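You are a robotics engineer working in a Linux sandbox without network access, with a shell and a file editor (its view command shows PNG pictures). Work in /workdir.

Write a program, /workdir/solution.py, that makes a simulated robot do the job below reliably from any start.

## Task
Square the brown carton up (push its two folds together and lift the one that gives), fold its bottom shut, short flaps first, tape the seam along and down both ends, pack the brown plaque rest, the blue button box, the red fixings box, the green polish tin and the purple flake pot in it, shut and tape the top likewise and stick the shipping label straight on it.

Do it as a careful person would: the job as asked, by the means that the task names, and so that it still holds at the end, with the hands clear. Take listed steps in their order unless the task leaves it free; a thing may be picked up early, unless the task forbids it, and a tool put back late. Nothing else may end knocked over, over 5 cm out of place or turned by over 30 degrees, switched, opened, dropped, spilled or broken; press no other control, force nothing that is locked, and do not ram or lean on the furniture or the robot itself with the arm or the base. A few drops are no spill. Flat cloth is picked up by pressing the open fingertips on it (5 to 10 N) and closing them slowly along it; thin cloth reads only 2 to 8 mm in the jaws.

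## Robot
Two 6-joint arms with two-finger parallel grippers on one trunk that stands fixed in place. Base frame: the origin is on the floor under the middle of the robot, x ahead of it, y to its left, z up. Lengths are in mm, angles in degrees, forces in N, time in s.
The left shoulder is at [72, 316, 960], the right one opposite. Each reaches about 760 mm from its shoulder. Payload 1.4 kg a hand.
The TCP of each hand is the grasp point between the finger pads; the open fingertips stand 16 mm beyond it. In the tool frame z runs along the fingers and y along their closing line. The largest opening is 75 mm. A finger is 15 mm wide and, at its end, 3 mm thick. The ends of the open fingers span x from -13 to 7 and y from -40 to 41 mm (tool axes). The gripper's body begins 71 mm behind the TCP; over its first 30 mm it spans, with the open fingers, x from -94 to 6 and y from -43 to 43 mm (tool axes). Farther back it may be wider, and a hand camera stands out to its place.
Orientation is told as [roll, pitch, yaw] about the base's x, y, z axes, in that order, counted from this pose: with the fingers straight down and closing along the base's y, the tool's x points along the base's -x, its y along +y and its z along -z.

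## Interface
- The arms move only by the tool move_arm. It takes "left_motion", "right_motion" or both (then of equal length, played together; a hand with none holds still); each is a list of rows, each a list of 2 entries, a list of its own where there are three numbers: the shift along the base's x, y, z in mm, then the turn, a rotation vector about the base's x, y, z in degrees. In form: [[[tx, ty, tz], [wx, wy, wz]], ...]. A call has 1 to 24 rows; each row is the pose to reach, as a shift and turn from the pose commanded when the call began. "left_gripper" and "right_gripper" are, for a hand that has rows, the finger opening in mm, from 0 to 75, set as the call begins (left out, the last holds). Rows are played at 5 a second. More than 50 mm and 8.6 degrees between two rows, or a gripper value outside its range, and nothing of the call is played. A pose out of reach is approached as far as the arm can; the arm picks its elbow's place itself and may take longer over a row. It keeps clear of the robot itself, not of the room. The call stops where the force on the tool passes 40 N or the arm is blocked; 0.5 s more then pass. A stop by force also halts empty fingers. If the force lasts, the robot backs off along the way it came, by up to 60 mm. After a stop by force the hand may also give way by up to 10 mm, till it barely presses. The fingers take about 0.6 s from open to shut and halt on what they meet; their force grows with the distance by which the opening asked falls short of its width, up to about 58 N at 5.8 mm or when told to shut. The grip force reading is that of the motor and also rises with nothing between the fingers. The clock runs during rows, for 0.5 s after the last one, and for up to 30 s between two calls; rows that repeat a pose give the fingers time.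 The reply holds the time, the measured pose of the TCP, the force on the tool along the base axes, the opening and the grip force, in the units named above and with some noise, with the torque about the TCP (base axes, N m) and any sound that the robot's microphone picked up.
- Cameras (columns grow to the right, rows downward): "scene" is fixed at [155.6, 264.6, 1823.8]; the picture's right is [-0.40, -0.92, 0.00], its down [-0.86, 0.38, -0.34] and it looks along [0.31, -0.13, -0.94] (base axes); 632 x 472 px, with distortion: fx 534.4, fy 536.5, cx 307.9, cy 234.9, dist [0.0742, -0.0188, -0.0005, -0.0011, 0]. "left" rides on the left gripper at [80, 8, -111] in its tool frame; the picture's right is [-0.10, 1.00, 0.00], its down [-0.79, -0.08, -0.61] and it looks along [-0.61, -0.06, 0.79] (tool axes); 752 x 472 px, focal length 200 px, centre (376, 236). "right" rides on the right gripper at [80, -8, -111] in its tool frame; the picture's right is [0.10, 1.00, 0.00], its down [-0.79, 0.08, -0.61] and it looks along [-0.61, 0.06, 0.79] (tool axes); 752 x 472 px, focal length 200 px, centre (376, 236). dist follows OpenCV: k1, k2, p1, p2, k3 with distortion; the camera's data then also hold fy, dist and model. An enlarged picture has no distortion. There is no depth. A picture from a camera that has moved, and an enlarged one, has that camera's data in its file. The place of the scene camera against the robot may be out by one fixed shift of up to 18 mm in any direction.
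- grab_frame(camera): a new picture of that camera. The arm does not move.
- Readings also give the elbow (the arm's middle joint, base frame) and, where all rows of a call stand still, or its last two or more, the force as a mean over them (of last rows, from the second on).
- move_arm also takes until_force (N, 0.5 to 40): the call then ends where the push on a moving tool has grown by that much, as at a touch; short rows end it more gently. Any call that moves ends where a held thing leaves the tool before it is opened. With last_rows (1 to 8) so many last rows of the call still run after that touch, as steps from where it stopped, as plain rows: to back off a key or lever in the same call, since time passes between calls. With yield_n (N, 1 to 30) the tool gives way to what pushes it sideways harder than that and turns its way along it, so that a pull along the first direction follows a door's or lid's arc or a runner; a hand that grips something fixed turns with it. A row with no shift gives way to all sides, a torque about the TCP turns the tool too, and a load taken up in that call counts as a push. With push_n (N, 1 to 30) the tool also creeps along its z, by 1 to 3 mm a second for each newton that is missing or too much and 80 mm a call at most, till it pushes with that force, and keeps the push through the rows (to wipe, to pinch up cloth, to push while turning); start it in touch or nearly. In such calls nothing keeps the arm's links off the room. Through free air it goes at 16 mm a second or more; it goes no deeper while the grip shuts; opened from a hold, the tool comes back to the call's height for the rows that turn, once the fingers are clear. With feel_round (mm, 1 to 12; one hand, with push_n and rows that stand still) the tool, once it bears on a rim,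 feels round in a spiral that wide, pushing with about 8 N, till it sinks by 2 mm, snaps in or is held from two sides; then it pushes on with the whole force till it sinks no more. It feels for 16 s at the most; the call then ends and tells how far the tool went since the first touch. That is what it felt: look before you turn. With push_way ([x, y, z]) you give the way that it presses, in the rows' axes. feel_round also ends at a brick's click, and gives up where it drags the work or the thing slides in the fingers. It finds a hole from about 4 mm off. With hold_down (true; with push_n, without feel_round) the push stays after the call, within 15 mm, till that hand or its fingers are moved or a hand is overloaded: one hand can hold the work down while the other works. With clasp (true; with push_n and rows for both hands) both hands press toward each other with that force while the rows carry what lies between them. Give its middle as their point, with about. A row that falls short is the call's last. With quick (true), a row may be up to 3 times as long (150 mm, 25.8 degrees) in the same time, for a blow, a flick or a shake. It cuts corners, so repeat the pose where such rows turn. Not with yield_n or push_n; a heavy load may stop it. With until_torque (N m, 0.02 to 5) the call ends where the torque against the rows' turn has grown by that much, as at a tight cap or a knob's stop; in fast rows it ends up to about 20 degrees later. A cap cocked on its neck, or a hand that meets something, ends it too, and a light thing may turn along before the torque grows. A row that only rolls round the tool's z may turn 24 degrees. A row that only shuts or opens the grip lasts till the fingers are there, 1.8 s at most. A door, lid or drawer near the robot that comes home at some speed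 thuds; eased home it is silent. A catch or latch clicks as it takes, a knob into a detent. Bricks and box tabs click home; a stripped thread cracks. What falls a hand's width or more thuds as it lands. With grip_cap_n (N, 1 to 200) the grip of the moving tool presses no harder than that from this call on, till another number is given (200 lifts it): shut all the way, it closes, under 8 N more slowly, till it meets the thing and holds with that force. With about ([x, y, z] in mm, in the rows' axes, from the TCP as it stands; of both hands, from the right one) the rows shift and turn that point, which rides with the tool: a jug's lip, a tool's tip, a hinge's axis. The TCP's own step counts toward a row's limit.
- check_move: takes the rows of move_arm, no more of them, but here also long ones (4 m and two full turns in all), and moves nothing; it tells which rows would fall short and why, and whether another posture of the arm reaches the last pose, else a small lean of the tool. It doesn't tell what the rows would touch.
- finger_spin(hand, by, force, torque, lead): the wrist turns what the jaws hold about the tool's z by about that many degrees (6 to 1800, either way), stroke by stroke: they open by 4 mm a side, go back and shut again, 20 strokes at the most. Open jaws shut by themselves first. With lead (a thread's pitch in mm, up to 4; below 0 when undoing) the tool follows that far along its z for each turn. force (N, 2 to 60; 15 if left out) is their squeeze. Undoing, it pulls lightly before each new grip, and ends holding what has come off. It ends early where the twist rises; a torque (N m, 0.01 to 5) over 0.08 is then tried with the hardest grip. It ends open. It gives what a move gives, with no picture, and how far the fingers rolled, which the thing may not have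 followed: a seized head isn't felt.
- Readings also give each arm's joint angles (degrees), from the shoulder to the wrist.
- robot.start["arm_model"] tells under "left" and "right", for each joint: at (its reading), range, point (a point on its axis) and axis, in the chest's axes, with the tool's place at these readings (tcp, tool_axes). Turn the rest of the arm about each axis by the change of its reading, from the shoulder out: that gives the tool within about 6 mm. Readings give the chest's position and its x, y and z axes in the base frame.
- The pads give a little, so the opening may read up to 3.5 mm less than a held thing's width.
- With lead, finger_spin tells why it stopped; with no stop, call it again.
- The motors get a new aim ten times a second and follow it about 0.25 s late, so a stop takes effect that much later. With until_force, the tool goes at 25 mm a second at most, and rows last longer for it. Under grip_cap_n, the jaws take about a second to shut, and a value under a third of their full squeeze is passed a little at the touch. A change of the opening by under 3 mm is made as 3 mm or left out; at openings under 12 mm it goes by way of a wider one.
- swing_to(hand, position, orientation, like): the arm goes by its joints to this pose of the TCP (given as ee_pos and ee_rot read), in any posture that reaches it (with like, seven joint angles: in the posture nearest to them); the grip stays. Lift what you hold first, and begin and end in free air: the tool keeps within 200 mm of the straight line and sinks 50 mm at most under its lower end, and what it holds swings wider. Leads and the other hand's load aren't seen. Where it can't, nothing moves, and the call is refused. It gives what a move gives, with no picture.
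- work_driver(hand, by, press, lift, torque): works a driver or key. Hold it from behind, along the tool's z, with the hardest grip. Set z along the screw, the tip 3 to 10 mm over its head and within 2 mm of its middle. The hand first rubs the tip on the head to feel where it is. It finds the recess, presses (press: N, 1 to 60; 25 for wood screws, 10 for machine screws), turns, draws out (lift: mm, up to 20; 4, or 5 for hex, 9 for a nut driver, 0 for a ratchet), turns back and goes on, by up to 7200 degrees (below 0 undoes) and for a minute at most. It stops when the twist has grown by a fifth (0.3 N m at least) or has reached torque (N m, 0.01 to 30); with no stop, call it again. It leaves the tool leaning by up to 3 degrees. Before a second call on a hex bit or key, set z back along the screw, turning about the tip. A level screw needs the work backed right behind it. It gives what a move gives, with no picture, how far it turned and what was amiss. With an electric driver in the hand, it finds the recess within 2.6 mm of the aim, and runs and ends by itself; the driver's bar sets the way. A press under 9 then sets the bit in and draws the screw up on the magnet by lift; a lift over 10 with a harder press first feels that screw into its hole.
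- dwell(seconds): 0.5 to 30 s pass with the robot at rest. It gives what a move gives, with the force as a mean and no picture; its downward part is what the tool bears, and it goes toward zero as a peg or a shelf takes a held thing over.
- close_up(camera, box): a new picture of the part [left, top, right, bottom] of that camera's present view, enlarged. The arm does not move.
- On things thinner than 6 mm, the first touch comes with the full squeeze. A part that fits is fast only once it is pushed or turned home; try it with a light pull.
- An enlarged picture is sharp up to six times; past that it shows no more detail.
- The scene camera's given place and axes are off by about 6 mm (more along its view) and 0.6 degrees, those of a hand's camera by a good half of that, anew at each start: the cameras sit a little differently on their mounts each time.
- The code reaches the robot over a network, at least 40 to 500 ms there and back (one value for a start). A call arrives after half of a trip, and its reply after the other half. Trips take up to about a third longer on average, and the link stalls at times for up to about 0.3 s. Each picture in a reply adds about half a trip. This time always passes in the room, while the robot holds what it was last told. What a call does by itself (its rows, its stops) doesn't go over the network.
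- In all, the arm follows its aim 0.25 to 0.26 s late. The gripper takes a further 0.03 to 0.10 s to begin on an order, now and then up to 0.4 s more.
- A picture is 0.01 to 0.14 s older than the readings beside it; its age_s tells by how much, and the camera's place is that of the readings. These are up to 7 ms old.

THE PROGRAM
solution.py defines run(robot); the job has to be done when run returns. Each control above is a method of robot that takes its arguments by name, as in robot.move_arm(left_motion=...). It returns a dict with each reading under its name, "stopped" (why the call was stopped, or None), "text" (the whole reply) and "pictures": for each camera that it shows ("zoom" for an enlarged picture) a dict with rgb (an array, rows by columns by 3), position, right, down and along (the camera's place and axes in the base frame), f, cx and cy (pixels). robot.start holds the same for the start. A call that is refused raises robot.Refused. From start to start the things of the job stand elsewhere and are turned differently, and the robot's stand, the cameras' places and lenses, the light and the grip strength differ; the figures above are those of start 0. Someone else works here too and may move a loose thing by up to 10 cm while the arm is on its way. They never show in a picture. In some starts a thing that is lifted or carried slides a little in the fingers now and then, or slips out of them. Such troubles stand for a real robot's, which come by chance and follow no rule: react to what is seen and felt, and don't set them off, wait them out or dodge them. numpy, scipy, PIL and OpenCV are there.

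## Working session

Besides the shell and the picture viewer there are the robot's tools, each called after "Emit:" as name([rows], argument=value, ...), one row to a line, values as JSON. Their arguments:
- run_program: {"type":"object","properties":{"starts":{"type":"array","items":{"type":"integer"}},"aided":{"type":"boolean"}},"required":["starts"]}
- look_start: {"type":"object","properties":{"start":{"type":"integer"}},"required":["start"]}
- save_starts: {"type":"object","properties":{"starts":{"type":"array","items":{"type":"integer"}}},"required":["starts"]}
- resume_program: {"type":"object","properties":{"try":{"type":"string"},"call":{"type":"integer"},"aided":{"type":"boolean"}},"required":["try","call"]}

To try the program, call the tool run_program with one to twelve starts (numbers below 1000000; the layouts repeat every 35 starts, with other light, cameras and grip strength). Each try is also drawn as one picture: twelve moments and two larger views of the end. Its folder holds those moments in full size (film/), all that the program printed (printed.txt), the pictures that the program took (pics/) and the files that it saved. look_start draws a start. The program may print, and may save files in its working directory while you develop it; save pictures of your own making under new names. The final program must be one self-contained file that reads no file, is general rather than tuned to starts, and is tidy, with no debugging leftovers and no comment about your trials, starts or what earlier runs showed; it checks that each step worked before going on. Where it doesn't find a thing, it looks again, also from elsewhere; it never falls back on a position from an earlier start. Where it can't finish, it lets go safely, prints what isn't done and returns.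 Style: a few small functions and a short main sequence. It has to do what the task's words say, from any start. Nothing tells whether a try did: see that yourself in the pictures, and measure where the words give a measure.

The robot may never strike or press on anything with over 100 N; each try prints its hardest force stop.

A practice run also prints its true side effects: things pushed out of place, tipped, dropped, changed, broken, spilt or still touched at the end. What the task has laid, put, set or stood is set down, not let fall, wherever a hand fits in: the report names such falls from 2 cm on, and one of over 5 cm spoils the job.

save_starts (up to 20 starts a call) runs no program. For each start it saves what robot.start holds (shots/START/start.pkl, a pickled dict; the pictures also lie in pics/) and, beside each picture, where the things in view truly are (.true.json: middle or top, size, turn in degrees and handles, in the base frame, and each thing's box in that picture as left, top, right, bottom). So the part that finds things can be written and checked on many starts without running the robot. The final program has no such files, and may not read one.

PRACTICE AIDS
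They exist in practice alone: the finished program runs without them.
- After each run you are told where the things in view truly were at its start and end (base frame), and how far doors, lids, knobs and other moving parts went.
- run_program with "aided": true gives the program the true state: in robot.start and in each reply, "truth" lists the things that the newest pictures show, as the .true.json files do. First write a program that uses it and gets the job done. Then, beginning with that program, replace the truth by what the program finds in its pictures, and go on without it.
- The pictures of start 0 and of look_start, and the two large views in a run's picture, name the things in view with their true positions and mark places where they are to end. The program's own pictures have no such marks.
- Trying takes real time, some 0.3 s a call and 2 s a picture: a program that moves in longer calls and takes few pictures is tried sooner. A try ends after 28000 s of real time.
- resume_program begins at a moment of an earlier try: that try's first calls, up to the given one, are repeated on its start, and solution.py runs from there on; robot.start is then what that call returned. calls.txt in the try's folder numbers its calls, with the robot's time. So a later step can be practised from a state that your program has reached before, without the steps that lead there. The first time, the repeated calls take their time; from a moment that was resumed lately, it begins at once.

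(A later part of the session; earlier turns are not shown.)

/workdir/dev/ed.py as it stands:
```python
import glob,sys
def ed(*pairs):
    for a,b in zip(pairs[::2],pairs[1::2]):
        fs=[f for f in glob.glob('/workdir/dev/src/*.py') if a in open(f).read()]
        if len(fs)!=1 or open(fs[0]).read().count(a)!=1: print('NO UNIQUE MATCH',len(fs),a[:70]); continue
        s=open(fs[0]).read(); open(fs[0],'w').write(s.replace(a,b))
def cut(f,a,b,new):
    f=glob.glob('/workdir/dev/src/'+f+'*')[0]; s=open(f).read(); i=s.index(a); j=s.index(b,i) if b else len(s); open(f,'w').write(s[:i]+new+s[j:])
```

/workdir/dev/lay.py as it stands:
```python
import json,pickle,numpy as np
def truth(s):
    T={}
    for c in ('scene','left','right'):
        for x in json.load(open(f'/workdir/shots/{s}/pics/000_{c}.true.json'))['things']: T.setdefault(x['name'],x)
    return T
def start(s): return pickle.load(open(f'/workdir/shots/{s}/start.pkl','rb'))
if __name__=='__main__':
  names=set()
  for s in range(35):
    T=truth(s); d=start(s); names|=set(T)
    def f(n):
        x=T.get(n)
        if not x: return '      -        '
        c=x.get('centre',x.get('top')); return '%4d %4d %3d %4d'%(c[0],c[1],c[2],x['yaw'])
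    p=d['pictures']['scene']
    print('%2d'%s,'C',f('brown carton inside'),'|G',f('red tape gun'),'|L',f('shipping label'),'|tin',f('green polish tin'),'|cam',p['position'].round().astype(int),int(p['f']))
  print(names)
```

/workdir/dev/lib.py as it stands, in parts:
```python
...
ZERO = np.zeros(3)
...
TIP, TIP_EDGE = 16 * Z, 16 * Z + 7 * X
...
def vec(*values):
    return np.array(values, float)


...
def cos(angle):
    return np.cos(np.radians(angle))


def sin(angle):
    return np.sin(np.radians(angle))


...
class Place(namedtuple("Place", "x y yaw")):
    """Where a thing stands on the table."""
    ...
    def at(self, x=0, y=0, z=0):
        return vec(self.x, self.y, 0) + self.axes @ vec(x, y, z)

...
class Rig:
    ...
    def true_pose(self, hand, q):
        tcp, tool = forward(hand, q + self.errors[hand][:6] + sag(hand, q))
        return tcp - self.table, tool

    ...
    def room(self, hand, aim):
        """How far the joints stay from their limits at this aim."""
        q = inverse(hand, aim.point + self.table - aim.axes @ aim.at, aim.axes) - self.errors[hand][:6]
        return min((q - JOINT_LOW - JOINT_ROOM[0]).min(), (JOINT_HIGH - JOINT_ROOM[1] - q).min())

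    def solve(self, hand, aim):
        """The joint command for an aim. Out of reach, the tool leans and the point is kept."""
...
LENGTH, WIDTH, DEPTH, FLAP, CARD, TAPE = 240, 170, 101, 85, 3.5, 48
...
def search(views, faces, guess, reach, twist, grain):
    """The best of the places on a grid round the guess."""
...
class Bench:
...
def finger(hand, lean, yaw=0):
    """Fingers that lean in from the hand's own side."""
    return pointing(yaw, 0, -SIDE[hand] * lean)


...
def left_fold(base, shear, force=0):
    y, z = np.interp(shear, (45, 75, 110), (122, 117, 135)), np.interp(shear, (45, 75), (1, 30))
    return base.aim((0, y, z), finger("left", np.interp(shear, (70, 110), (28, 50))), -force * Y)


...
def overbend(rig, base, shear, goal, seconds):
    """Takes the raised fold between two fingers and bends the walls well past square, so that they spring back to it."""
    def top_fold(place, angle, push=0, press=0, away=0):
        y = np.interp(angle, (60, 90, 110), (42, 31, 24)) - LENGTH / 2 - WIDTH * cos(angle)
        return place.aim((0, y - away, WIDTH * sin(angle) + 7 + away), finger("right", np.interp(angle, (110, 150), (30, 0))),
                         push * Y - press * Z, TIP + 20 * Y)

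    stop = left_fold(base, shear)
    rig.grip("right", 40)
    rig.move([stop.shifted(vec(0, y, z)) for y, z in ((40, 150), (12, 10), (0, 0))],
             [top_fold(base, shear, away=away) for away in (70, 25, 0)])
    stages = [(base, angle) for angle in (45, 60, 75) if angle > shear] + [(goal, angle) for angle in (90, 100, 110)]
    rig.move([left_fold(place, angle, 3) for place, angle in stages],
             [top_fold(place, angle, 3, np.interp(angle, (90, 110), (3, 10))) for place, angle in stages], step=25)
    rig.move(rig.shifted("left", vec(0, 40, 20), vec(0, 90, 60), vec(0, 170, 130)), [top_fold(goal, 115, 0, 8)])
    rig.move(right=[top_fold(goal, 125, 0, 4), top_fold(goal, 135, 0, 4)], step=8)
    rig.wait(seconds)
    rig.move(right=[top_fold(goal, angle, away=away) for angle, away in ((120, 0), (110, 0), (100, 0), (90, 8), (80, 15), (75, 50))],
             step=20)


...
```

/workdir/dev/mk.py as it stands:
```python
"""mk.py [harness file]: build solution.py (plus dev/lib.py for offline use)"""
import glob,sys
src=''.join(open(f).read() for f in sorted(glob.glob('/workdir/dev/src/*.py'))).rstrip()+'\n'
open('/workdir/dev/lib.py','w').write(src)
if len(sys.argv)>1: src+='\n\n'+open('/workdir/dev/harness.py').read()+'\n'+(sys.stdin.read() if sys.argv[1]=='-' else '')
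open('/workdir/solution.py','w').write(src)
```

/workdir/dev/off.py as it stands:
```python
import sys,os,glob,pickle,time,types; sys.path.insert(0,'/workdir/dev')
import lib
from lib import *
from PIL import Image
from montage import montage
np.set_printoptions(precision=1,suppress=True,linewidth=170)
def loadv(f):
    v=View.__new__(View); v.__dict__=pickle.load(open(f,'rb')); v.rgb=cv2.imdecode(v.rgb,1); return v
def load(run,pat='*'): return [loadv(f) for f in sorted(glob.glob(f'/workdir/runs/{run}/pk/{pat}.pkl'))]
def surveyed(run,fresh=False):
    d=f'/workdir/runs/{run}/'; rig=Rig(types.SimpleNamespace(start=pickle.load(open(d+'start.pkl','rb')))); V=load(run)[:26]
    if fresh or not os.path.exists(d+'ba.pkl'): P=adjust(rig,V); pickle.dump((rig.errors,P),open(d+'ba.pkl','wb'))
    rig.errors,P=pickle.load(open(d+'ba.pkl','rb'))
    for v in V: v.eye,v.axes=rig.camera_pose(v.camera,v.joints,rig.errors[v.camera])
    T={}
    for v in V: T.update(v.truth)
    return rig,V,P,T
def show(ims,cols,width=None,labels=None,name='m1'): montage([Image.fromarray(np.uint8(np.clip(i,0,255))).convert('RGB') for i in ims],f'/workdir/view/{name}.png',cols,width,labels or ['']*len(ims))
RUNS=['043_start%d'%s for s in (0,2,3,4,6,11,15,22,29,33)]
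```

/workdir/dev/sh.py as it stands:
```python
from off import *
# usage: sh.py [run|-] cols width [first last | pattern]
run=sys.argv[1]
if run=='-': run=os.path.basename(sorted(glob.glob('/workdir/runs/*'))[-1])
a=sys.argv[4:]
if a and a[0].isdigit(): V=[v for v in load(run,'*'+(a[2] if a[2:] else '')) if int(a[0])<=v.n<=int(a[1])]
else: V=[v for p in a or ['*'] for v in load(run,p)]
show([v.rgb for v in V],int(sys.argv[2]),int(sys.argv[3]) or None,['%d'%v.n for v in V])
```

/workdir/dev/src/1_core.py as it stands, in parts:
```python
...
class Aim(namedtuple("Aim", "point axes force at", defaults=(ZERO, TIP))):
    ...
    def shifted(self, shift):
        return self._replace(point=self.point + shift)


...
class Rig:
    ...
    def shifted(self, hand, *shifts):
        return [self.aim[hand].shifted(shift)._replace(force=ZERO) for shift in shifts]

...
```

```bash
cd /workdir/dev; python sh.py 071_start13 3 600 '089*' '091*' '093*' '095*' '097*' '099*'; cd ..; for s in 33 0 1 2 3 5 7 10 11 13 14 19; do echo $s; grep -E "overbend:87[03]" runs/070_start$s/log.txt | cut -c1-150; done
```

```text
33
    . 82 t165 overbend:870 l [432 304   4] e[-3  1  3] F[0 0 2] w0 r [430 -61  62] e[-5 -3  2] F[-1  0  1] w40
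    . 83 t169 overbend:873 l [415 194  27] e[ 0  0 -3] F[-2  0  0] w0 r [410  35 160] e[-5 14 -6] F[0 0 8] w40
0
    . 70 t136 overbend:870 l [428 262   3] e[-3  0  2] F[0 0 2] w0 r [ 414 -101   62] e[-6 -2  3] F[0 0 0] w40
    . 71 t140 overbend:873 l [415 177  25] e[ 0  1 -5] F[-3  1 -1] w0 r [411  19 164] e[-4 16 -3] F[ 0  1 10] w41
1
    . 63 t142 overbend:870 l [427 154   4] e[-3  1  3] F[-1  0  1] w0 r [ 428 -210   63] e[-4 -1  4] F[0 0 0] w40
    . 64 t146 overbend:873 l [414 126  26] e[-1  1 -4] F[-2  1  0] w0 r [409 -37 160] e[-6 10 -7] F[-1  1  7] w40
2
    . 63 t114 overbend:870 l [404 166   2] e[-1  1  1] F[0 1 2] w0 r [ 376 -197   61] e[-3 -1  1] F[0 0 1] w40
    . 64 t117 overbend:873 l [414 136  25] e[-1  1 -5] F[-4  0  0] w0 r [413 -22 165] e[-2 15 -2] F[ 0  2 11] w41
3
    . 63 t135 overbend:870 l [427 163   1] e[-4  1  0] F[-1  0  1] w0 r [ 414 -202   64] e[-5 -3  5] F[-2  0  1] w40
    . 64 t139 overbend:873 l [413 115  27] e[-2  1 -3] F[-1  0 -1] w0 r [412 -43 164] e[-3 16 -3] F[-1  2 10] w41
5
    . 63 t130 overbend:870 l [401 209   2] e[-3  0  1] F[-1  0  1] w0 r [ 390 -155   62] e[-5 -3  2] F[-1  0  1] w40
    . 64 t134 overbend:873 l [412 134  29] e[-3 -1 -1] F[ 1  1 -1] w0 r [411 -28 156] e[ -4  10 -10] F[-1 -1  6] w40
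7
    . 70 t126 overbend:870 l [378 259   4] e[-3  0  3] F[0 0 2] w0 r [ 355 -104   61] e[-8 -1  2] F[0 0 2] w40
    . 71 t130 overbend:873 l [411 178  27] e[ 0 -1 -3] F[-2  0  0] w0 r [408  21 164] e[-2 14 -3] F[-1  2 11] w41
10
    . 63 t124 overbend:870 l [423 301   4] e[-2  2  3] F[-1 -1  2] w0 r [402 -63  64] e[-6 -1  4] F[0 0 1] w40
    . 64 t128 overbend:873 l [415 212  24] e[ 0  4 -6] F[-2  2 -1] w0 r [413  52 164] e[-2 17 -3] F[ 0  3 13] w41
11
    . 70 t127 overbend:870 l [510 203   4] e[-1  2  3] F[0 0 2] w0 r [ 501 -162   63] e[-3 -1  4] F[0 0 1] w40
    . 71 t131 overbend:873 l [494 132  29] e[-2 -3 -1] F[-1  2  0] w0 r [489 -25 156] e[ -7  13 -11] F[-4 -2  7] w40
13
    . 70 t126 overbend:870 l [342 165   3] e[-6  3  2] F[-1  4  5] w0 r [ 319 -205   58] e[-11  -6  -1] F[-1 -5  2] w40
    . 71 t130 overbend:873 l [367 126   2] e[-11  42 -28] F[1 5 4] w0 r [ 359 -119  188] e[-19 -30  21] F[ 2 -4 15] w40
    . 81 t154 overbend:870 l [362 179   7] e[-11   6   6] F[-3 11 18] w0 r [ 362 -190   61] e[-5 -2  1] F[0 0 1] w40
    . 82 t158 overbend:873 l [408  85  27] e[-2  1 -3] F[-1  2  0] w0 r [403 -80 161] e[-7  8 -6] F[-2  0  8] w40
14
    . 84 t159 overbend:870 l [300 122   4] e[-9  5  3] F[-4  7 11] w0 r [ 288 -248   60] e[-8 -4  0] F[-1 -4  1] w40
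    . 85 t163 overbend:873 l [320  79   6] e[-22  37 -24] F[-2  2  2] w0 r [ 328 -164  188] e[-13 -33  21] F[ 2 -6 18] w40
    . 95 t187 overbend:870 l [312 131  17] e[-12  12  16] F[-1  0  3] w0 r [ 317 -256   72] e[ -6 -13  12] F[ 1  0 -2] w40
    . 105 t213 overbend:870 l [310 134  10] e[-16   9   9] F[ 0 17 30] w0 r [ 307 -244   60] e[-12  -7   0] F[-1 -6  2] w40
    . 106 t216 overbend:873 l [329  72  23] e[-33  30  -7] F[1 6 6] w0 r [ 360 -209  162] e[ -2 -78  -5] F[-1 -2  2] w40
    . 116 t240 overbend:870 l [322 119  10] e[-14   9   9] F[-5 14 31] w0 r [ 326 -253   62] e[-5 -2  2] F[0 0 1] w40
    . 117 t244 overbend:873 l [374  42  29] e[ 0  0 -1] F[-1  0  1] w0 r [ 368 -125  160] e[-5  5 -6] F[0 0 7] w40
19
    . 71 t144 overbend:870 l [505 131   3] e[-2  4  2] F[0 0 2] w0 r [ 506 -235   60] e[-7  0  1] F[4 0 0] w40
    . 72 t148 overbend:873 l [469  48  28] e[-1  0 -2] F[ 1  2 -1] w0 r [ 461 -116  158] e[-9  8 -9] F[-3  1  8] w40
```

View /workdir/view/m1.png

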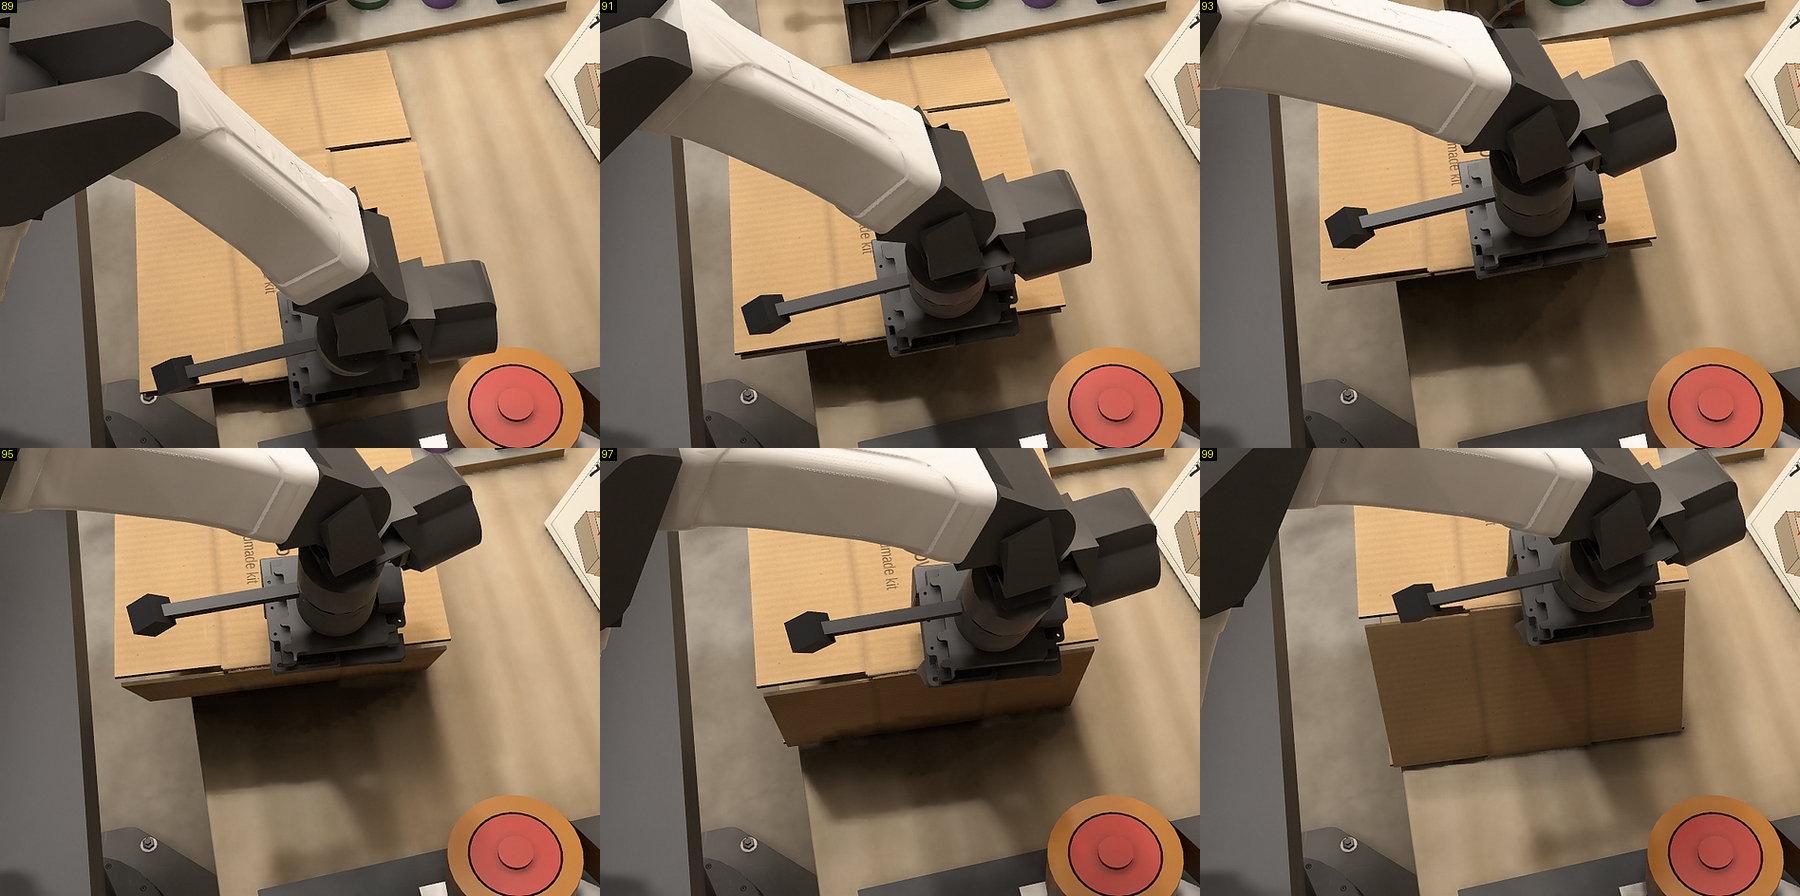

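```bash
cd /workdir/dev; python mk.py >/dev/null; cat > /tmp/a.py <<'E'
import sys; sys.path.insert(0,'/workdir/dev')
from lib import *
import pickle,glob,re
np.set_printoptions(precision=1,suppress=True,linewidth=170)
def rigof(run):
    f=sorted(glob.glob(f'/workdir/runs/{run}/state_*.pkl'))[0]
    d,b,items,reply=pickle.load(open(f,'rb')); rig=Rig.__new__(Rig); rig.__dict__=d; rig.reply=reply; rig.load={}; return rig
for s in (13,14,0,7,2,19):
    run=f'070_start{s}'; rig=rigof(run)
    l=[l for l in open(f'/workdir/runs/{run}/log.txt') if l.startswith('SEE') and 'carton 18' in l][0]; print(s,l.strip()); print('   err',rig.errors['right'][:6],rig.table)
    base=Place(*map(float,re.search(r'\[(.*?)\]',l).group(1).split())); angle=18
    y = 42 - LENGTH / 2 - WIDTH * cos(angle)
    aim=base.aim((0, y , WIDTH * sin(angle) + 7 ), finger("right", 30), ZERO, TIP + 20 * Y)
    q=rig.solve('right',aim); tcp,tool=rig.true_pose('right',q)
    print('   room',rig.room('right',aim),'q',q,'upper',(tcp+tool@(TIP+20*Y)-base.at())@base.axes,'lower',(tcp+tool@(TIP-20*Y)-base.at())@base.axes,'fold',vec(0,-120-170*cos(angle),170*sin(angle)+3.5))
E
python /tmp/a.py
```

```text
13 SEE 68 t115 carton 18 [342.5  40.   -2.9] off [-1.2  4.1 -0.5] s0.80 cpu5 true [340 -46 768] yaw -94 tilt 0 rw17
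   err [ 1.   0.3 -0.1 -0.6  1.9  4.4] [  0.    0.  734.6]
   room 46.40235837530412 q [ -2.8  24.9 124.5  30.   57.9  -3.2] upper [  -0.  -239.7   59.5] lower [  -0.  -274.3   39.5] fold [   0.  -281.7   56. ]
14 SEE 82 t148 carton 18 [304.1  -4.6  -1.9] off [ 0.   3.3 -1. ] s0.76 cpu4 true [324 -82 768] yaw -92 tilt 0 rw17
   err [-0.2  0.2  0.3  4.9  0.7 -1.9] [  0.    0.  739.1]
   room 41.933557685997556 q [-10.9  21.1 129.   29.4  59.4  -8.7] upper [  -0.6 -239.6   59.6] lower [  -0.6 -274.2   39.6] fold [   0.  -281.7   56. ]
0 SEE 68 t124 carton 18 [426.8 140.4  -1.8] off [ 0.   5.1 -0.5] s0.82 cpu6 true [422  54 770] yaw -93 tilt 0 rw18
   err [ 1.1 -0.2 -0.3 -1.6  1.7  2.8] [  0.    0.  737.3]
   room 47.97226004501098 q [11.7 40.3 97.9 34.9 59.1 14. ] upper [   0.1 -239.7   59.5] lower [   0.1 -274.3   39.5] fold [   0.  -281.7   56. ]
7 SEE 68 t114 carton 18 [374.8 136.6  -2.9] off [-0.6  5.1 -1.2] s0.88 cpu6 true [361  50 769] yaw -94 tilt 0 rw17
   err [ 1.1 -0.3  0.5 -4.4  1.   1.8] [  0.    0.  734.1]
   room 51.47566911749017 q [ 13.1  30.7 115.4  27.8  60.2  17.9] upper [   0.2 -239.6   59.6] lower [   0.2 -274.3   39.6] fold [   0.  -281.7   56. ]
2 SEE 61 t102 carton 18 [396.1  43.6  -4.1] off [ 1.7  2.9 -0.5] s0.88 cpu6 true [388 -36 769] yaw -94 tilt 0 rw17
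   err [ 0.1 -0.2  0.4 -1.4  0.5 -0.4] [  0.    0.  736.7]
   room 47.85914177203103 q [ -1.2  32.4 111.5  35.1  59.3   3.9] upper [   0.1 -239.7   59.5] lower [   0.1 -274.3   39.5] fold [   0.  -281.7   56. ]
19 SEE 69 t131 carton 18 [508.9   4.3   0.8] off [ 2.3  6.8 -0.5] s0.62 cpu6 yaw -86 tilt 0
   err [-3.2  0.4  0.4  3.4 -1.2  3.5] [  0.    0.  737.7]
   room 7.771387398482823 q [ -1.7  63.4  51.6  63.5  61.1 -10.2] upper [  -0.5 -239.6   59.6] lower [  -0.5 -274.3   39.6] fold [   0.  -281.7   56. ]
```

```bash
cd /workdir/dev; python - <<'E'
from ed import *
ed('''             [top_fold(base, shear, away=away) for away in (70, 25, 0)])''','''             [start.shifted(vec(0, -y, z)) for y, z in ((70, 70), (22, 25), (18, 0), (0, 0))])''',
'''    stop = left_fold(base, shear)
''','''    stop, start = left_fold(base, shear), top_fold(base, shear)
''')
E
python mk.py - </dev/null; OMP_NUM_THREADS=1 timeout 500 python dry.py 0 2>&1 | tail -8
```

```text
0 gunU r [ 448. -269.   29.] q [  5.  36. 106.  23.  91.   3.] lean 0 gap 5 r:roll pt2
0 gunU r [ 448. -269.   29.] q [  5.  36. 106.  23.  91.   3.] lean 0 gap 0 r:handle pt9
0 tapeU r [307. -67.  93.] q [ 15. -22. 171. -21.  16.  90.] lean -4 gap 61 r:plate pt14
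0 tapeU r [312. -66.  93.] q [ 15. -21. 171. -24.  17.  92.] lean -4 gap 61 r:plate pt14
0 tapeU r [312. -66.  62.] q [ 12.  -5. 171. -30.  13.  81.] lean -6 gap 29 r:plate pt14
0 tapeU r [312. -66.  47.] q [ 11.   3. 171. -35.  11.  77.] lean -6 gap 16 r:plate pt14
0 tapeU r [312. -66.  47.] q [ 15.  -2. 170. -44.  18. 105.] lean -4 gap 23 r:plate pt14
0 retU r [ 448. -269.   44.] q [  5.  34. 105.  26.  91.   3.] lean 0 gap 8 r:handle pt9
```

Emit:
run_program(starts=[2,13,4,6,8,9,12,15,16,17,18,20], aided=true)

```text
start 2: the program ran to its end; ended at 887 s after 425 calls; force stops 1, the hardest at 40 N; side effects: none; picture: runs/072_start2/film.png
truly, at the start (base frame, mm): brown carton middle [382.0, 37.0, 742.0], turned -107.0 degrees; brown plaque rest middle [500.0, 488.0, 767.0], turned -26.0 degrees; brown carton inside top [339.0, 50.0, 828.0], turned -107.0 degrees; blue button box middle [353.0, 293.0, 769.0], turned -26.0 degrees; red fixings box middle [467.0, 331.0, 770.0], turned -26.0 degrees; green polish tin middle [431.0, 439.0, 766.0], turned -26.0 degrees; purple flake pot middle [374.0, 381.0, 774.0], turned -26.0 degrees; shipping label middle [303.0, -522.0, 830.0], turned -93.0 degrees; brown carton back bottom flap middle [243.0, -98.0, 752.0], turned to 0.0 degrees (shut 90.0, open 0.0); brown carton front bottom flap middle [292.0, 64.0, 742.0], turned to 0.0 degrees (shut 90.0, open 0.0); brown carton left bottom flap middle [306.0, 97.0, 749.0], turned to 0.0 degrees (shut 90.0, open 0.0); brown carton back wall middle [333.0, -125.0, 752.0], turned to 178.0 degrees (shut 90.0, open 0.0); order board middle [433.0, 376.0, 747.0], turned -26.0 degrees; brown carton right bottom flap middle [237.0, -133.0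, 745.0], turned to -0.0 degrees (shut 90.0, open 0.0); brown carton left wall middle [392.0, 71.0, 749.0], turned to 2.0 degrees (shut 90.0, open 0.0); brown carton back top flap middle [423.0, -152.0, 752.0], turned to 0.0 degrees (shut 90.0, open 0.0)
truly, at the end (base frame, mm): brown carton middle [524.0, -95.0, 792.0], turned -80.0 degrees; brown carton inside top [439.0, -110.0, 748.0], turned -80.0 degrees; green polish tin middle [435.0, -193.0, 758.0], turned -128.0 degrees; shipping label middle [303.0, -522.0, 830.0], turned -93.0 degrees; brown carton back top flap middle [382.0, -118.0, 875.0], turned to 43.1 degrees (shut 90.0, open 0.0); brown carton right top flap middle [453.0, -187.0, 841.0], turned to 88.2 degrees (shut 90.0, open 0.0); brown carton front top flap middle [490.0, -101.0, 869.0], turned to 53.3 degrees (shut 90.0, open 0.0); red tape gun middle [346.0, -366.0, 784.0], turned -7.0 degrees; brown carton right wall middle [459.0, -229.0, 792.0], turned to 90.8 degrees (shut 90.0, open 0.0); brown carton back wall middle [353.0, -123.0, 792.0], turned to 89.2 degrees (shut 90.0, open 0.0); brown carton left top flap middle [424.0, -32.0, 841.0], turned to 87.6 degrees (shut 90.0, open 0.0); order board middle [433.0, 376.0, 747.0], turned -26.0 degrees; label feeder middle [329.0, -524.0, 792.0], turned -93.0 degrees; packing board middle [351.0, -453.0, 747.0], turned -93.0 degrees; brown carton back bottom flap middle [395.0, -115.0, 742.0], turned to 90.0 degrees (shut 90.0, open 0.0); brown carton left wall middle [417.0, 11.0, 792.0], turned to 90.8 degrees (shut 90.0, open 0.0)
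truly, parts that move: brown carton back bottom flap turns from 90 (shut) to 0 (open) degrees: 0 at the start, 0 to 90.3 on the way, 90 at the end; brown carton front bottom flap turns from 90 (shut) to 0 (open) degrees: 0 at the start, 0 to 90.3 on the way, 90 at the end; brown carton left bottom flap turns from 90 (shut) to 0 (open) degrees: 0 at the start, 0 to 143.2 on the way, 89.7 at the end; brown carton back wall turns from 90 (shut) to 0 (open) degrees: 178 at the start, 45 to 178 on the way, 89.2 at the end; brown carton right bottom flap turns from 90 (shut) to 0 (open) degrees: -0 at the start, -0 to 143.3 on the way, 89.7 at the end; brown carton left wall turns from 90 (shut) to 0 (open) degrees: 2 at the start, 2 to 117.1 on the way, 90.8 at the end; brown carton back top flap turns from 90 (shut) to 0 (open) degrees: 0 at the start, -0.6 to 90.3 on the way, 43.1 at the end; brown carton right top flap turns from 90 (shut) to 0 (open) degrees: -0 at the start, -71.3 to 135.2 on the way, 88.2 at the end

start 13: the program ran to its end; ended at 729 s after 314 calls; force stops 0; side effects: none; picture: runs/072_start13/film.png
truly, at the start (base frame, mm): brown carton middle [386.0, 9.0, 742.0], turned -91.0 degrees; brown plaque rest middle [408.0, 269.0, 767.0], turned 93.0 degrees; brown carton inside top [341.0, 10.0, 828.0], turned -91.0 degrees; blue button box middle [650.0, 236.0, 769.0], turned 93.0 degrees; red fixings box middle [561.0, 317.0, 770.0], turned 93.0 degrees; green polish tin middle [485.0, 233.0, 766.0], turned 93.0 degrees; purple flake pot middle [563.0, 212.0, 774.0], turned 93.0 degrees; shipping label middle [406.0, -495.0, 830.0], turned -89.0 degrees; label feeder middle [432.0, -495.0, 792.0], turned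 -89.0 degrees; packing board middle [450.0, -423.0, 747.0], turned -89.0 degrees; red tape gun middle [448.0, -337.0, 784.0], turned 1.0 degrees; brown carton right bottom flap middle [291.0, -193.0, 745.0], turned to -0.0 degrees (shut 90.0, open 0.0); brown carton back bottom flap middle [288.0, -158.0, 752.0], turned to 0.0 degrees (shut 90.0, open 0.0); brown carton back wall middle [382.0, -160.0, 752.0], turned to 178.0 degrees (shut 90.0, open 0.0); brown carton back top flap middle [476.0, -162.0, 752.0], turned to 0.0 degrees (shut 90.0, open 0.0)
truly, at the end (base frame, mm): brown carton middle [510.0, -53.0, 792.0], turned -89.0 degrees; brown plaque rest middle [430.0, 280.0, 767.0], turned 93.0 degrees; brown carton inside top [424.0, -54.0, 748.0], turned -89.0 degrees; blue button box middle [651.0, 236.0, 769.0], turned 92.0 degrees; red fixings box middle [562.0, 318.0, 770.0], turned 93.0 degrees; green polish tin middle [486.0, 234.0, 766.0], turned 92.0 degrees; purple flake pot middle [564.0, 213.0, 774.0], turned 93.0 degrees; shipping label middle [406.0, -495.0, 830.0], turned -89.0 degrees; brown carton right top flap middle [426.0, -205.0, 873.0], turned to -38.7 degrees (shut 90.0, open 0.0); brown carton left top flap middle [422.0, 92.0, 874.0], turned to -37.1 degrees (shut 90.0, open 0.0); brown carton back top flap middle [338.0, -58.0, 886.0], turned to 1.2 degrees (shut 90.0, open 0.0); brown carton right wall middle [425.0, -178.0, 792.0], turned to 88.6 degrees (shut 90.0, open 0.0); red tape gun middle [446.0, -335.0, 784.0], turned -2.0 degrees; brown carton front top flap middle [510.0, -53.0, 886.0], turned to 0.3 degrees (shut 90.0, open 0.0); brown carton back wall middle [337.0, -58.0, 792.0], turned to 91.4 degrees (shut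 90.0, open 0.0); brown carton left wall middle [422.0, 66.0, 792.0], turned to 88.6 degrees (shut 90.0, open 0.0)
truly, parts that move: brown carton right bottom flap turns from 90 (shut) to 0 (open) degrees: -0 at the start, -0 to 143.3 on the way, 89.9 at the end; brown carton back bottom flap turns from 90 (shut) to 0 (open) degrees: 0 at the start, 0 to 90.3 on the way, 90 at the end; brown carton back wall turns from 90 (shut) to 0 (open) degrees: 178 at the start, 45 to 178 on the way, 91.4 at the end; brown carton back top flap turns from 90 (shut) to 0 (open) degrees: 0 at the start, -0.5 to 3.1 on the way, 1.2 at the end; brown carton left top flap turns from 90 (shut) to 0 (open) degrees: 0 at the start, -71.5 to 0 on the way, -37.1 at the end; brown carton right top flap turns from 90 (shut) to 0 (open) degrees: -0 at the start, -74.1 to -0 on the way, -38.7 at the end; brown carton left wall turns from 90 (shut) to 0 (open) degrees: 2 at the start, 2 to 117.8 on the way, 88.6 at the end; brown carton right wall turns from 90 (shut) to 0 (open) degrees: 2 at the start, 2 to 135 on the way, 88.6 at the end

start 4: the program ran to its end; ended at 1183 s after 468 calls; force stops 0; side effects: none; picture: runs/072_start4/film.png
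truly, at the start (base frame, mm): brown plaque rest middle [735.0, 409.0, 767.0], turned -91.0 degrees; brown carton inside top [400.0, 126.0, 828.0], turned -94.0 degrees; blue button box middle [496.0, 458.0, 769.0], turned -91.0 degrees; red fixings box middle [580.0, 372.0, 770.0], turned -91.0 degrees; green polish tin middle [661.0, 450.0, 766.0], turned -91.0 degrees; purple flake pot middle [585.0, 477.0, 774.0], turned -91.0 degrees; shipping label middle [456.0, -414.0, 830.0], turned -88.0 degrees; brown carton back bottom flap middle [340.0, -41.0, 752.0], turned to 0.0 degrees (shut 90.0, open 0.0); brown carton back wall middle [434.0, -47.0, 752.0], turned to 178.0 degrees (shut 90.0, open 0.0); brown carton front bottom flap middle [351.0, 129.0, 742.0], turned to 0.0 degrees (shut 90.0, open 0.0); brown carton left bottom flap middle [357.0, 164.0, 749.0], turned to 0.0 degrees (shut 90.0, open 0.0); brown carton back top flap middle [528.0, -53.0, 752.0], turned to 0.0 degrees (shut 90.0, open 0.0); brown carton left wall middle [447.0, 158.0, 749.0], turned to 2.0 degrees (shut 90.0, open 0.0); brown carton front top flap middle [538.0, 117.0, 742.0], turned to 0.0 degrees (shut 90.0, open 0.0); red tape gun middle [494.0, -255.0, 784.0], turned 2.0 degrees; brown carton left top flap middle [537.0, 152.0, 749.0], turned to 0.0 degrees (shut 90.0, open 0.0)
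truly, at the end (base frame, mm): brown carton middle [475.0, -126.0, 792.0], turned -167.0 degrees; brown plaque rest middle [495.0, -72.0, 759.0], turned -167.0 degrees; brown carton inside top [456.0, -41.0, 748.0], turned -167.0 degrees; red fixings box middle [389.0, -97.0, 762.0], turned 11.0 degrees; shipping label middle [439.0, -122.0, 843.0], turned 180.0 degrees; label feeder middle [407.0, -287.0, 819.0], turned 163.0 degrees; brown carton right top flap middle [379.0, -59.0, 839.0], turned to 90.0 degrees (shut 90.0, open 0.0); brown carton front top flap middle [466.0, -84.0, 843.0], turned to 90.2 degrees (shut 90.0, open 0.0); brown carton right wall middle [337.0, -68.0, 792.0], turned to 89.8 degrees (shut 90.0, open 0.0); red tape gun middle [494.0, -243.0, 784.0], turned -18.0 degrees; brown carton back top flap middle [446.0, 1.0, 843.0], turned to 90.2 degrees (shut 90.0, open 0.0); packing board middle [498.0, -340.0, 747.0], turned -88.0 degrees; brown carton back wall middle [437.0, 43.0, 792.0], turned to 90.2 degrees (shut 90.0, open 0.0); brown carton left top flap middle [533.0, -24.0, 839.0], turned to 90.0 degrees (shut 90.0, open 0.0); brown carton front bottom flap middle [466.0, -84.0, 742.0], turned to 90.0 degrees (shut 90.0, open 0.0)
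truly, parts that move: brown carton back bottom flap turns from 90 (shut) to 0 (open) degrees: 0 at the start, 0 to 90.3 on the way, 90 at the end; brown carton back wall turns from 90 (shut) to 0 (open) degrees: 178 at the start, 45 to 178 on the way, 90.2 at the end; brown carton front bottom flap turns from 90 (shut) to 0 (open) degrees: 0 at the start, 0 to 90.3 on the way, 90 at the end; brown carton left bottom flap turns from 90 (shut) to 0 (open) degrees: 0 at the start, 0 to 145.3 on the way, 89.7 at the end; brown carton back top flap turns from 90 (shut) to 0 (open) degrees: 0 at the start, -0.5 to 90.3 on the way, 90.2 at the end; brown carton left wall turns from 90 (shut) to 0 (open) degrees: 2 at the start, 2 to 135 on the way, 89.8 at the end; brown carton front top flap turns from 90 (shut) to 0 (open) degrees: 0 at the start, -7.2 to 90.3 on the way, 90.2 at the end; brown carton left top flap turns from 90 (shut) to 0 (open) degrees: 0 at the start, -77.2 to 137.2 on the way, 90 at the end

start 6: the program ran to its end; ended at 1589 s after 658 calls; force stops 0; side effects: none; picture: runs/072_start6/film.png
truly, at the start (base frame, mm): brown carton middle [512.0, 27.0, 742.0], turned -89.0 degrees; brown plaque rest middle [486.0, 492.0, 767.0], turned 43.0 degrees; brown carton inside top [467.0, 27.0, 828.0], turned -89.0 degrees; blue button box middle [619.0, 287.0, 769.0], turned 43.0 degrees; red fixings box middle [622.0, 407.0, 770.0], turned 43.0 degrees; green polish tin middle [509.0, 410.0, 766.0], turned 43.0 degrees; purple flake pot middle [544.0, 337.0, 774.0], turned 43.0 degrees; shipping label middle [494.0, -530.0, 830.0], turned -92.0 degrees; label feeder middle [520.0, -531.0, 792.0], turned -92.0 degrees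; red tape gun middle [544.0, -374.0, 784.0], turned -2.0 degrees; packing board middle [542.0, -460.0, 747.0], turned -92.0 degrees; brown carton right bottom flap middle [426.0, -179.0, 745.0], turned to -0.0 degrees (shut 90.0, open 0.0); brown carton back bottom flap middle [421.0, -144.0, 752.0], turned to 0.0 degrees (shut 90.0, open 0.0); brown carton back wall middle [515.0, -143.0, 752.0], turned to 178.0 degrees (shut 90.0, open 0.0); order board middle [569.0, 391.0, 747.0], turned 43.0 degrees
truly, at the end (base frame, mm): brown carton middle [455.0, -132.0, 792.0], turned -168.0 degrees; brown carton inside top [437.0, -47.0, 748.0], turned -168.0 degrees; blue button box middle [481.0, -12.0, 761.0], turned -169.0 degrees; shipping label middle [494.0, -530.0, 830.0], turned -92.0 degrees; brown carton right top flap middle [360.0, -64.0, 839.0], turned to 90.0 degrees (shut 90.0, open 0.0); brown carton front top flap middle [446.0, -90.0, 843.0], turned to 90.2 degrees (shut 90.0, open 0.0); brown carton right wall middle [317.0, -73.0, 792.0], turned to 89.7 degrees (shut 90.0, open 0.0); brown carton back top flap middle [427.0, -5.0, 843.0], turned to 90.3 degrees (shut 90.0, open 0.0); brown carton left top flap middle [514.0, -31.0, 839.0], turned to 90.0 degrees (shut 90.0, open 0.0); red tape gun middle [531.0, -370.0, 784.0], turned -4.0 degrees; brown carton back wall middle [418.0, 37.0, 792.0], turned to 90.3 degrees (shut 90.0, open 0.0); brown carton front bottom flap middle [446.0, -90.0, 742.0], turned to 90.0 degrees (shut 90.0, open 0.0)
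truly, parts that move: brown carton right bottom flap turns from 90 (shut) to 0 (open) degrees: -0 at the start, -0 to 147 on the way, 89.7 at the end; brown carton back bottom flap turns from 90 (shut) to 0 (open) degrees: 0 at the start, -0.8 to 90.3 on the way, 90 at the end; brown carton back wall turns from 90 (shut) to 0 (open) degrees: 178 at the start, 45 to 178 on the way, 90.3 at the end; brown carton back top flap turns from 90 (shut) to 0 (open) degrees: 0 at the start, -2.2 to 90.3 on the way, 90.3 at the end; brown carton right wall turns from 90 (shut) to 0 (open) degrees: 2 at the start, 2 to 135 on the way, 89.7 at the end; brown carton left bottom flap turns from 90 (shut) to 0 (open) degrees: 0 at the start, 0 to 145.9 on the way, 89.7 at the end; brown carton left wall turns from 90 (shut) to 0 (open) degrees: 2 at the start, 2 to 120 on the way, 89.7 at the end; brown carton front bottom flap turns from 90 (shut) to 0 (open) degrees: 0 at the start, -1.3 to 90.3 on the way, 90 at the end

start 8: the program ran to its end; ended at 1249 s after 563 calls; force stops 0; side effects: none; picture: runs/072_start8/film.png
truly, at the start (base frame, mm): brown carton middle [483.0, 92.0, 742.0], turned -73.0 degrees; brown plaque rest middle [615.0, 543.0, 767.0], turned -5.0 degrees; brown carton inside top [441.0, 79.0, 828.0], turned -73.0 degrees; blue button box middle [551.0, 307.0, 769.0], turned -5.0 degrees; red fixings box middle [642.0, 385.0, 770.0], turned -5.0 degrees; green polish tin middle [569.0, 471.0, 766.0], turned -5.0 degrees; purple flake pot middle [538.0, 397.0, 774.0], turned -5.0 degrees; shipping label middle [517.0, -437.0, 830.0], turned -90.0 degrees; brown carton front bottom flap middle [393.0, 64.0, 742.0],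 turned to 0.0 degrees (shut 90.0, open 0.0); brown carton back bottom flap middle [443.0, -98.0, 752.0], turned to 0.0 degrees (shut 90.0, open 0.0); brown carton left bottom flap middle [387.0, 99.0, 749.0], turned to 0.0 degrees (shut 90.0, open 0.0); brown carton back wall middle [533.0, -71.0, 752.0], turned to 178.0 degrees (shut 90.0, open 0.0); brown carton left wall middle [473.0, 125.0, 749.0], turned to 2.0 degrees (shut 90.0, open 0.0); brown carton left top flap middle [559.0, 151.0, 749.0], turned to 0.0 degrees (shut 90.0, open 0.0); brown carton front top flap middle [573.0, 119.0, 742.0], turned to 0.0 degrees (shut 90.0, open 0.0); brown carton back top flap middle [622.0, -44.0, 752.0], turned to 0.0 degrees (shut 90.0, open 0.0)
truly, at the end (base frame, mm): brown carton middle [473.0, -143.0, 792.0], turned -171.0 degrees; brown carton inside top [460.0, -57.0, 748.0], turned -171.0 degrees; blue button box middle [514.0, -24.0, 761.0], turned -173.0 degrees; red fixings box middle [393.0, -107.0, 762.0], turned -172.0 degrees; shipping label middle [517.0, -437.0, 830.0], turned -90.0 degrees; brown carton right top flap middle [382.0, -69.0, 839.0], turned to 90.0 degrees (shut 90.0, open 0.0); brown carton front top flap middle [467.0, -100.0, 843.0], turned to 90.2 degrees (shut 90.0, open 0.0); brown carton right wall middle [339.0, -76.0, 792.0], turned to 89.7 degrees (shut 90.0, open 0.0); brown carton back top flap middle [453.0, -14.0, 843.0], turned to 90.3 degrees (shut 90.0, open 0.0); brown carton back wall middle [446.0, 28.0, 792.0], turned to 90.3 degrees (shut 90.0, open 0.0); label feeder middle [543.0, -437.0, 792.0], turned -90.0 degrees; brown carton left top flap middle [538.0, -45.0, 839.0], turned to 90.0 degrees (shut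 90.0, open 0.0); red tape gun middle [560.0, -280.0, 784.0], turned -3.0 degrees; brown carton front bottom flap middle [467.0, -100.0, 742.0], turned to 90.0 degrees (shut 90.0, open 0.0)
truly, parts that move: brown carton front bottom flap turns from 90 (shut) to 0 (open) degrees: 0 at the start, 0 to 90.3 on the way, 90 at the end; brown carton back bottom flap turns from 90 (shut) to 0 (open) degrees: 0 at the start, 0 to 90.4 on the way, 90 at the end; brown carton left bottom flap turns from 90 (shut) to 0 (open) degrees: 0 at the start, 0 to 147.2 on the way, 89.7 at the end; brown carton back wall turns from 90 (shut) to 0 (open) degrees: 178 at the start, 45 to 178 on the way, 90.3 at the end; brown carton left wall turns from 90 (shut) to 0 (open) degrees: 2 at the start, 2 to 117.1 on the way, 89.7 at the end; brown carton left top flap turns from 90 (shut) to 0 (open) degrees: 0 at the start, -75.5 to 137.3 on the way, 90 at the end; brown carton front top flap turns from 90 (shut) to 0 (open) degrees: 0 at the start, -4.6 to 90.3 on the way, 90.2 at the end; brown carton back top flap turns from 90 (shut) to 0 (open) degrees: 0 at the start, -0.5 to 90.3 on the way, 90.3 at the end

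start 9: the program ran to its end; ended at 1321 s after 537 calls; force stops 0; side effects: none; picture: runs/072_start9/film.png
truly, at the start (base frame, mm): brown carton middle [493.0, 103.0, 742.0], turned -89.0 degrees; brown plaque rest middle [536.0, 378.0, 767.0], turned 85.0 degrees; brown carton inside top [448.0, 102.0, 828.0], turned -89.0 degrees; blue button box middle [771.0, 310.0, 769.0], turned 85.0 degrees; red fixings box middle [694.0, 403.0, 770.0], turned 85.0 degrees; green polish tin middle [607.0, 331.0, 766.0], turned 85.0 degrees; purple flake pot middle [681.0, 299.0, 774.0], turned 85.0 degrees; shipping label middle [456.0, -497.0, 830.0], turned -86.0 degrees; brown carton back bottom flap middle [401.0, -68.0, 752.0], turned to 0.0 degrees (shut 90.0, open 0.0); brown carton front bottom flap middle [399.0, 102.0, 742.0], turned to 0.0 degrees (shut 90.0, open 0.0); brown carton back wall middle [495.0, -67.0, 752.0], turned to 178.0 degrees (shut 90.0, open 0.0); brown carton left bottom flap middle [403.0, 137.0, 749.0], turned to 0.0 degrees (shut 90.0, open 0.0); brown carton left wall middle [493.0, 138.0, 749.0], turned to 2.0 degrees (shut 90.0, open 0.0); brown carton back top flap middle [589.0, -66.0, 752.0], turned to 0.0 degrees (shut 90.0, open 0.0); red tape gun middle [488.0, -337.0, 784.0], turned 4.0 degrees; brown carton front top flap middle [587.0, 104.0, 742.0], turned to 0.0 degrees (shut 90.0, open 0.0)
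truly, at the end (base frame, mm): brown carton middle [464.0, -142.0, 792.0], turned -169.0 degrees; brown plaque rest middle [483.0, -89.0, 759.0], turned -170.0 degrees; brown carton inside top [448.0, -57.0, 748.0], turned -169.0 degrees; blue button box middle [504.0, -21.0, 761.0], turned 9.0 degrees; red fixings box middle [380.0, -109.0, 762.0], turned -171.0 degrees; green polish tin middle [368.0, -46.0, 758.0], turned -90.0 degrees; purple flake pot middle [431.0, -35.0, 762.0], turned -66.0 degrees; shipping label middle [456.0, -497.0, 830.0], turned -86.0 degrees; brown carton right top flap middle [371.0, -71.0, 839.0], turned to 90.0 degrees (shut 90.0, open 0.0); brown carton front top flap middle [456.0, -100.0, 843.0], turned to 90.2 degrees (shut 90.0, open 0.0); brown carton right wall middle [328.0, -79.0, 792.0], turned to 89.7 degrees (shut 90.0, open 0.0); red tape gun middle [487.0, -335.0, 784.0], turned 1.0 degrees; brown carton back top flap middle [440.0, -14.0, 843.0], turned to 90.3 degrees (shut 90.0, open 0.0); brown carton left top flap middle [525.0, -42.0, 839.0], turned to 90.0 degrees (shut 90.0, open 0.0); brown carton back wall middle [432.0, 29.0, 792.0], turned to 90.3 degrees (shut 90.0, open 0.0); label feeder middle [482.0, -495.0, 792.0], turned -86.0 degrees
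truly, parts that move: brown carton back bottom flap turns from 90 (shut) to 0 (open) degrees: 0 at the start, 0 to 90.3 on the way, 90 at the end; brown carton front bottom flap turns from 90 (shut) to 0 (open) degrees: 0 at the start, 0 to 90.3 on the way, 90 at the end; brown carton back wall turns from 90 (shut) to 0 (open) degrees: 178 at the start, 45 to 178 on the way, 90.3 at the end; brown carton left bottom flap turns from 90 (shut) to 0 (open) degrees: 0 at the start, 0 to 144 on the way, 89.7 at the end; brown carton left wall turns from 90 (shut) to 0 (open) degrees: 2 at the start, 2 to 117.9 on the way, 89.7 at the end; brown carton back top flap turns from 90 (shut) to 0 (open) degrees: 0 at the start, -0.3 to 90.3 on the way, 90.3 at the end; brown carton front top flap turns from 90 (shut) to 0 (open) degrees: 0 at the start, -6.2 to 90.3 on the way, 90.2 at the end; brown carton left top flap turns from 90 (shut) to 0 (open) degrees: 0 at the start, -74.7 to 137.3 on the way, 90 at the end

start 12: the program ran to its end; ended at 995 s after 412 calls; force stops 0; side effects: none; picture: runs/072_start12/film.png
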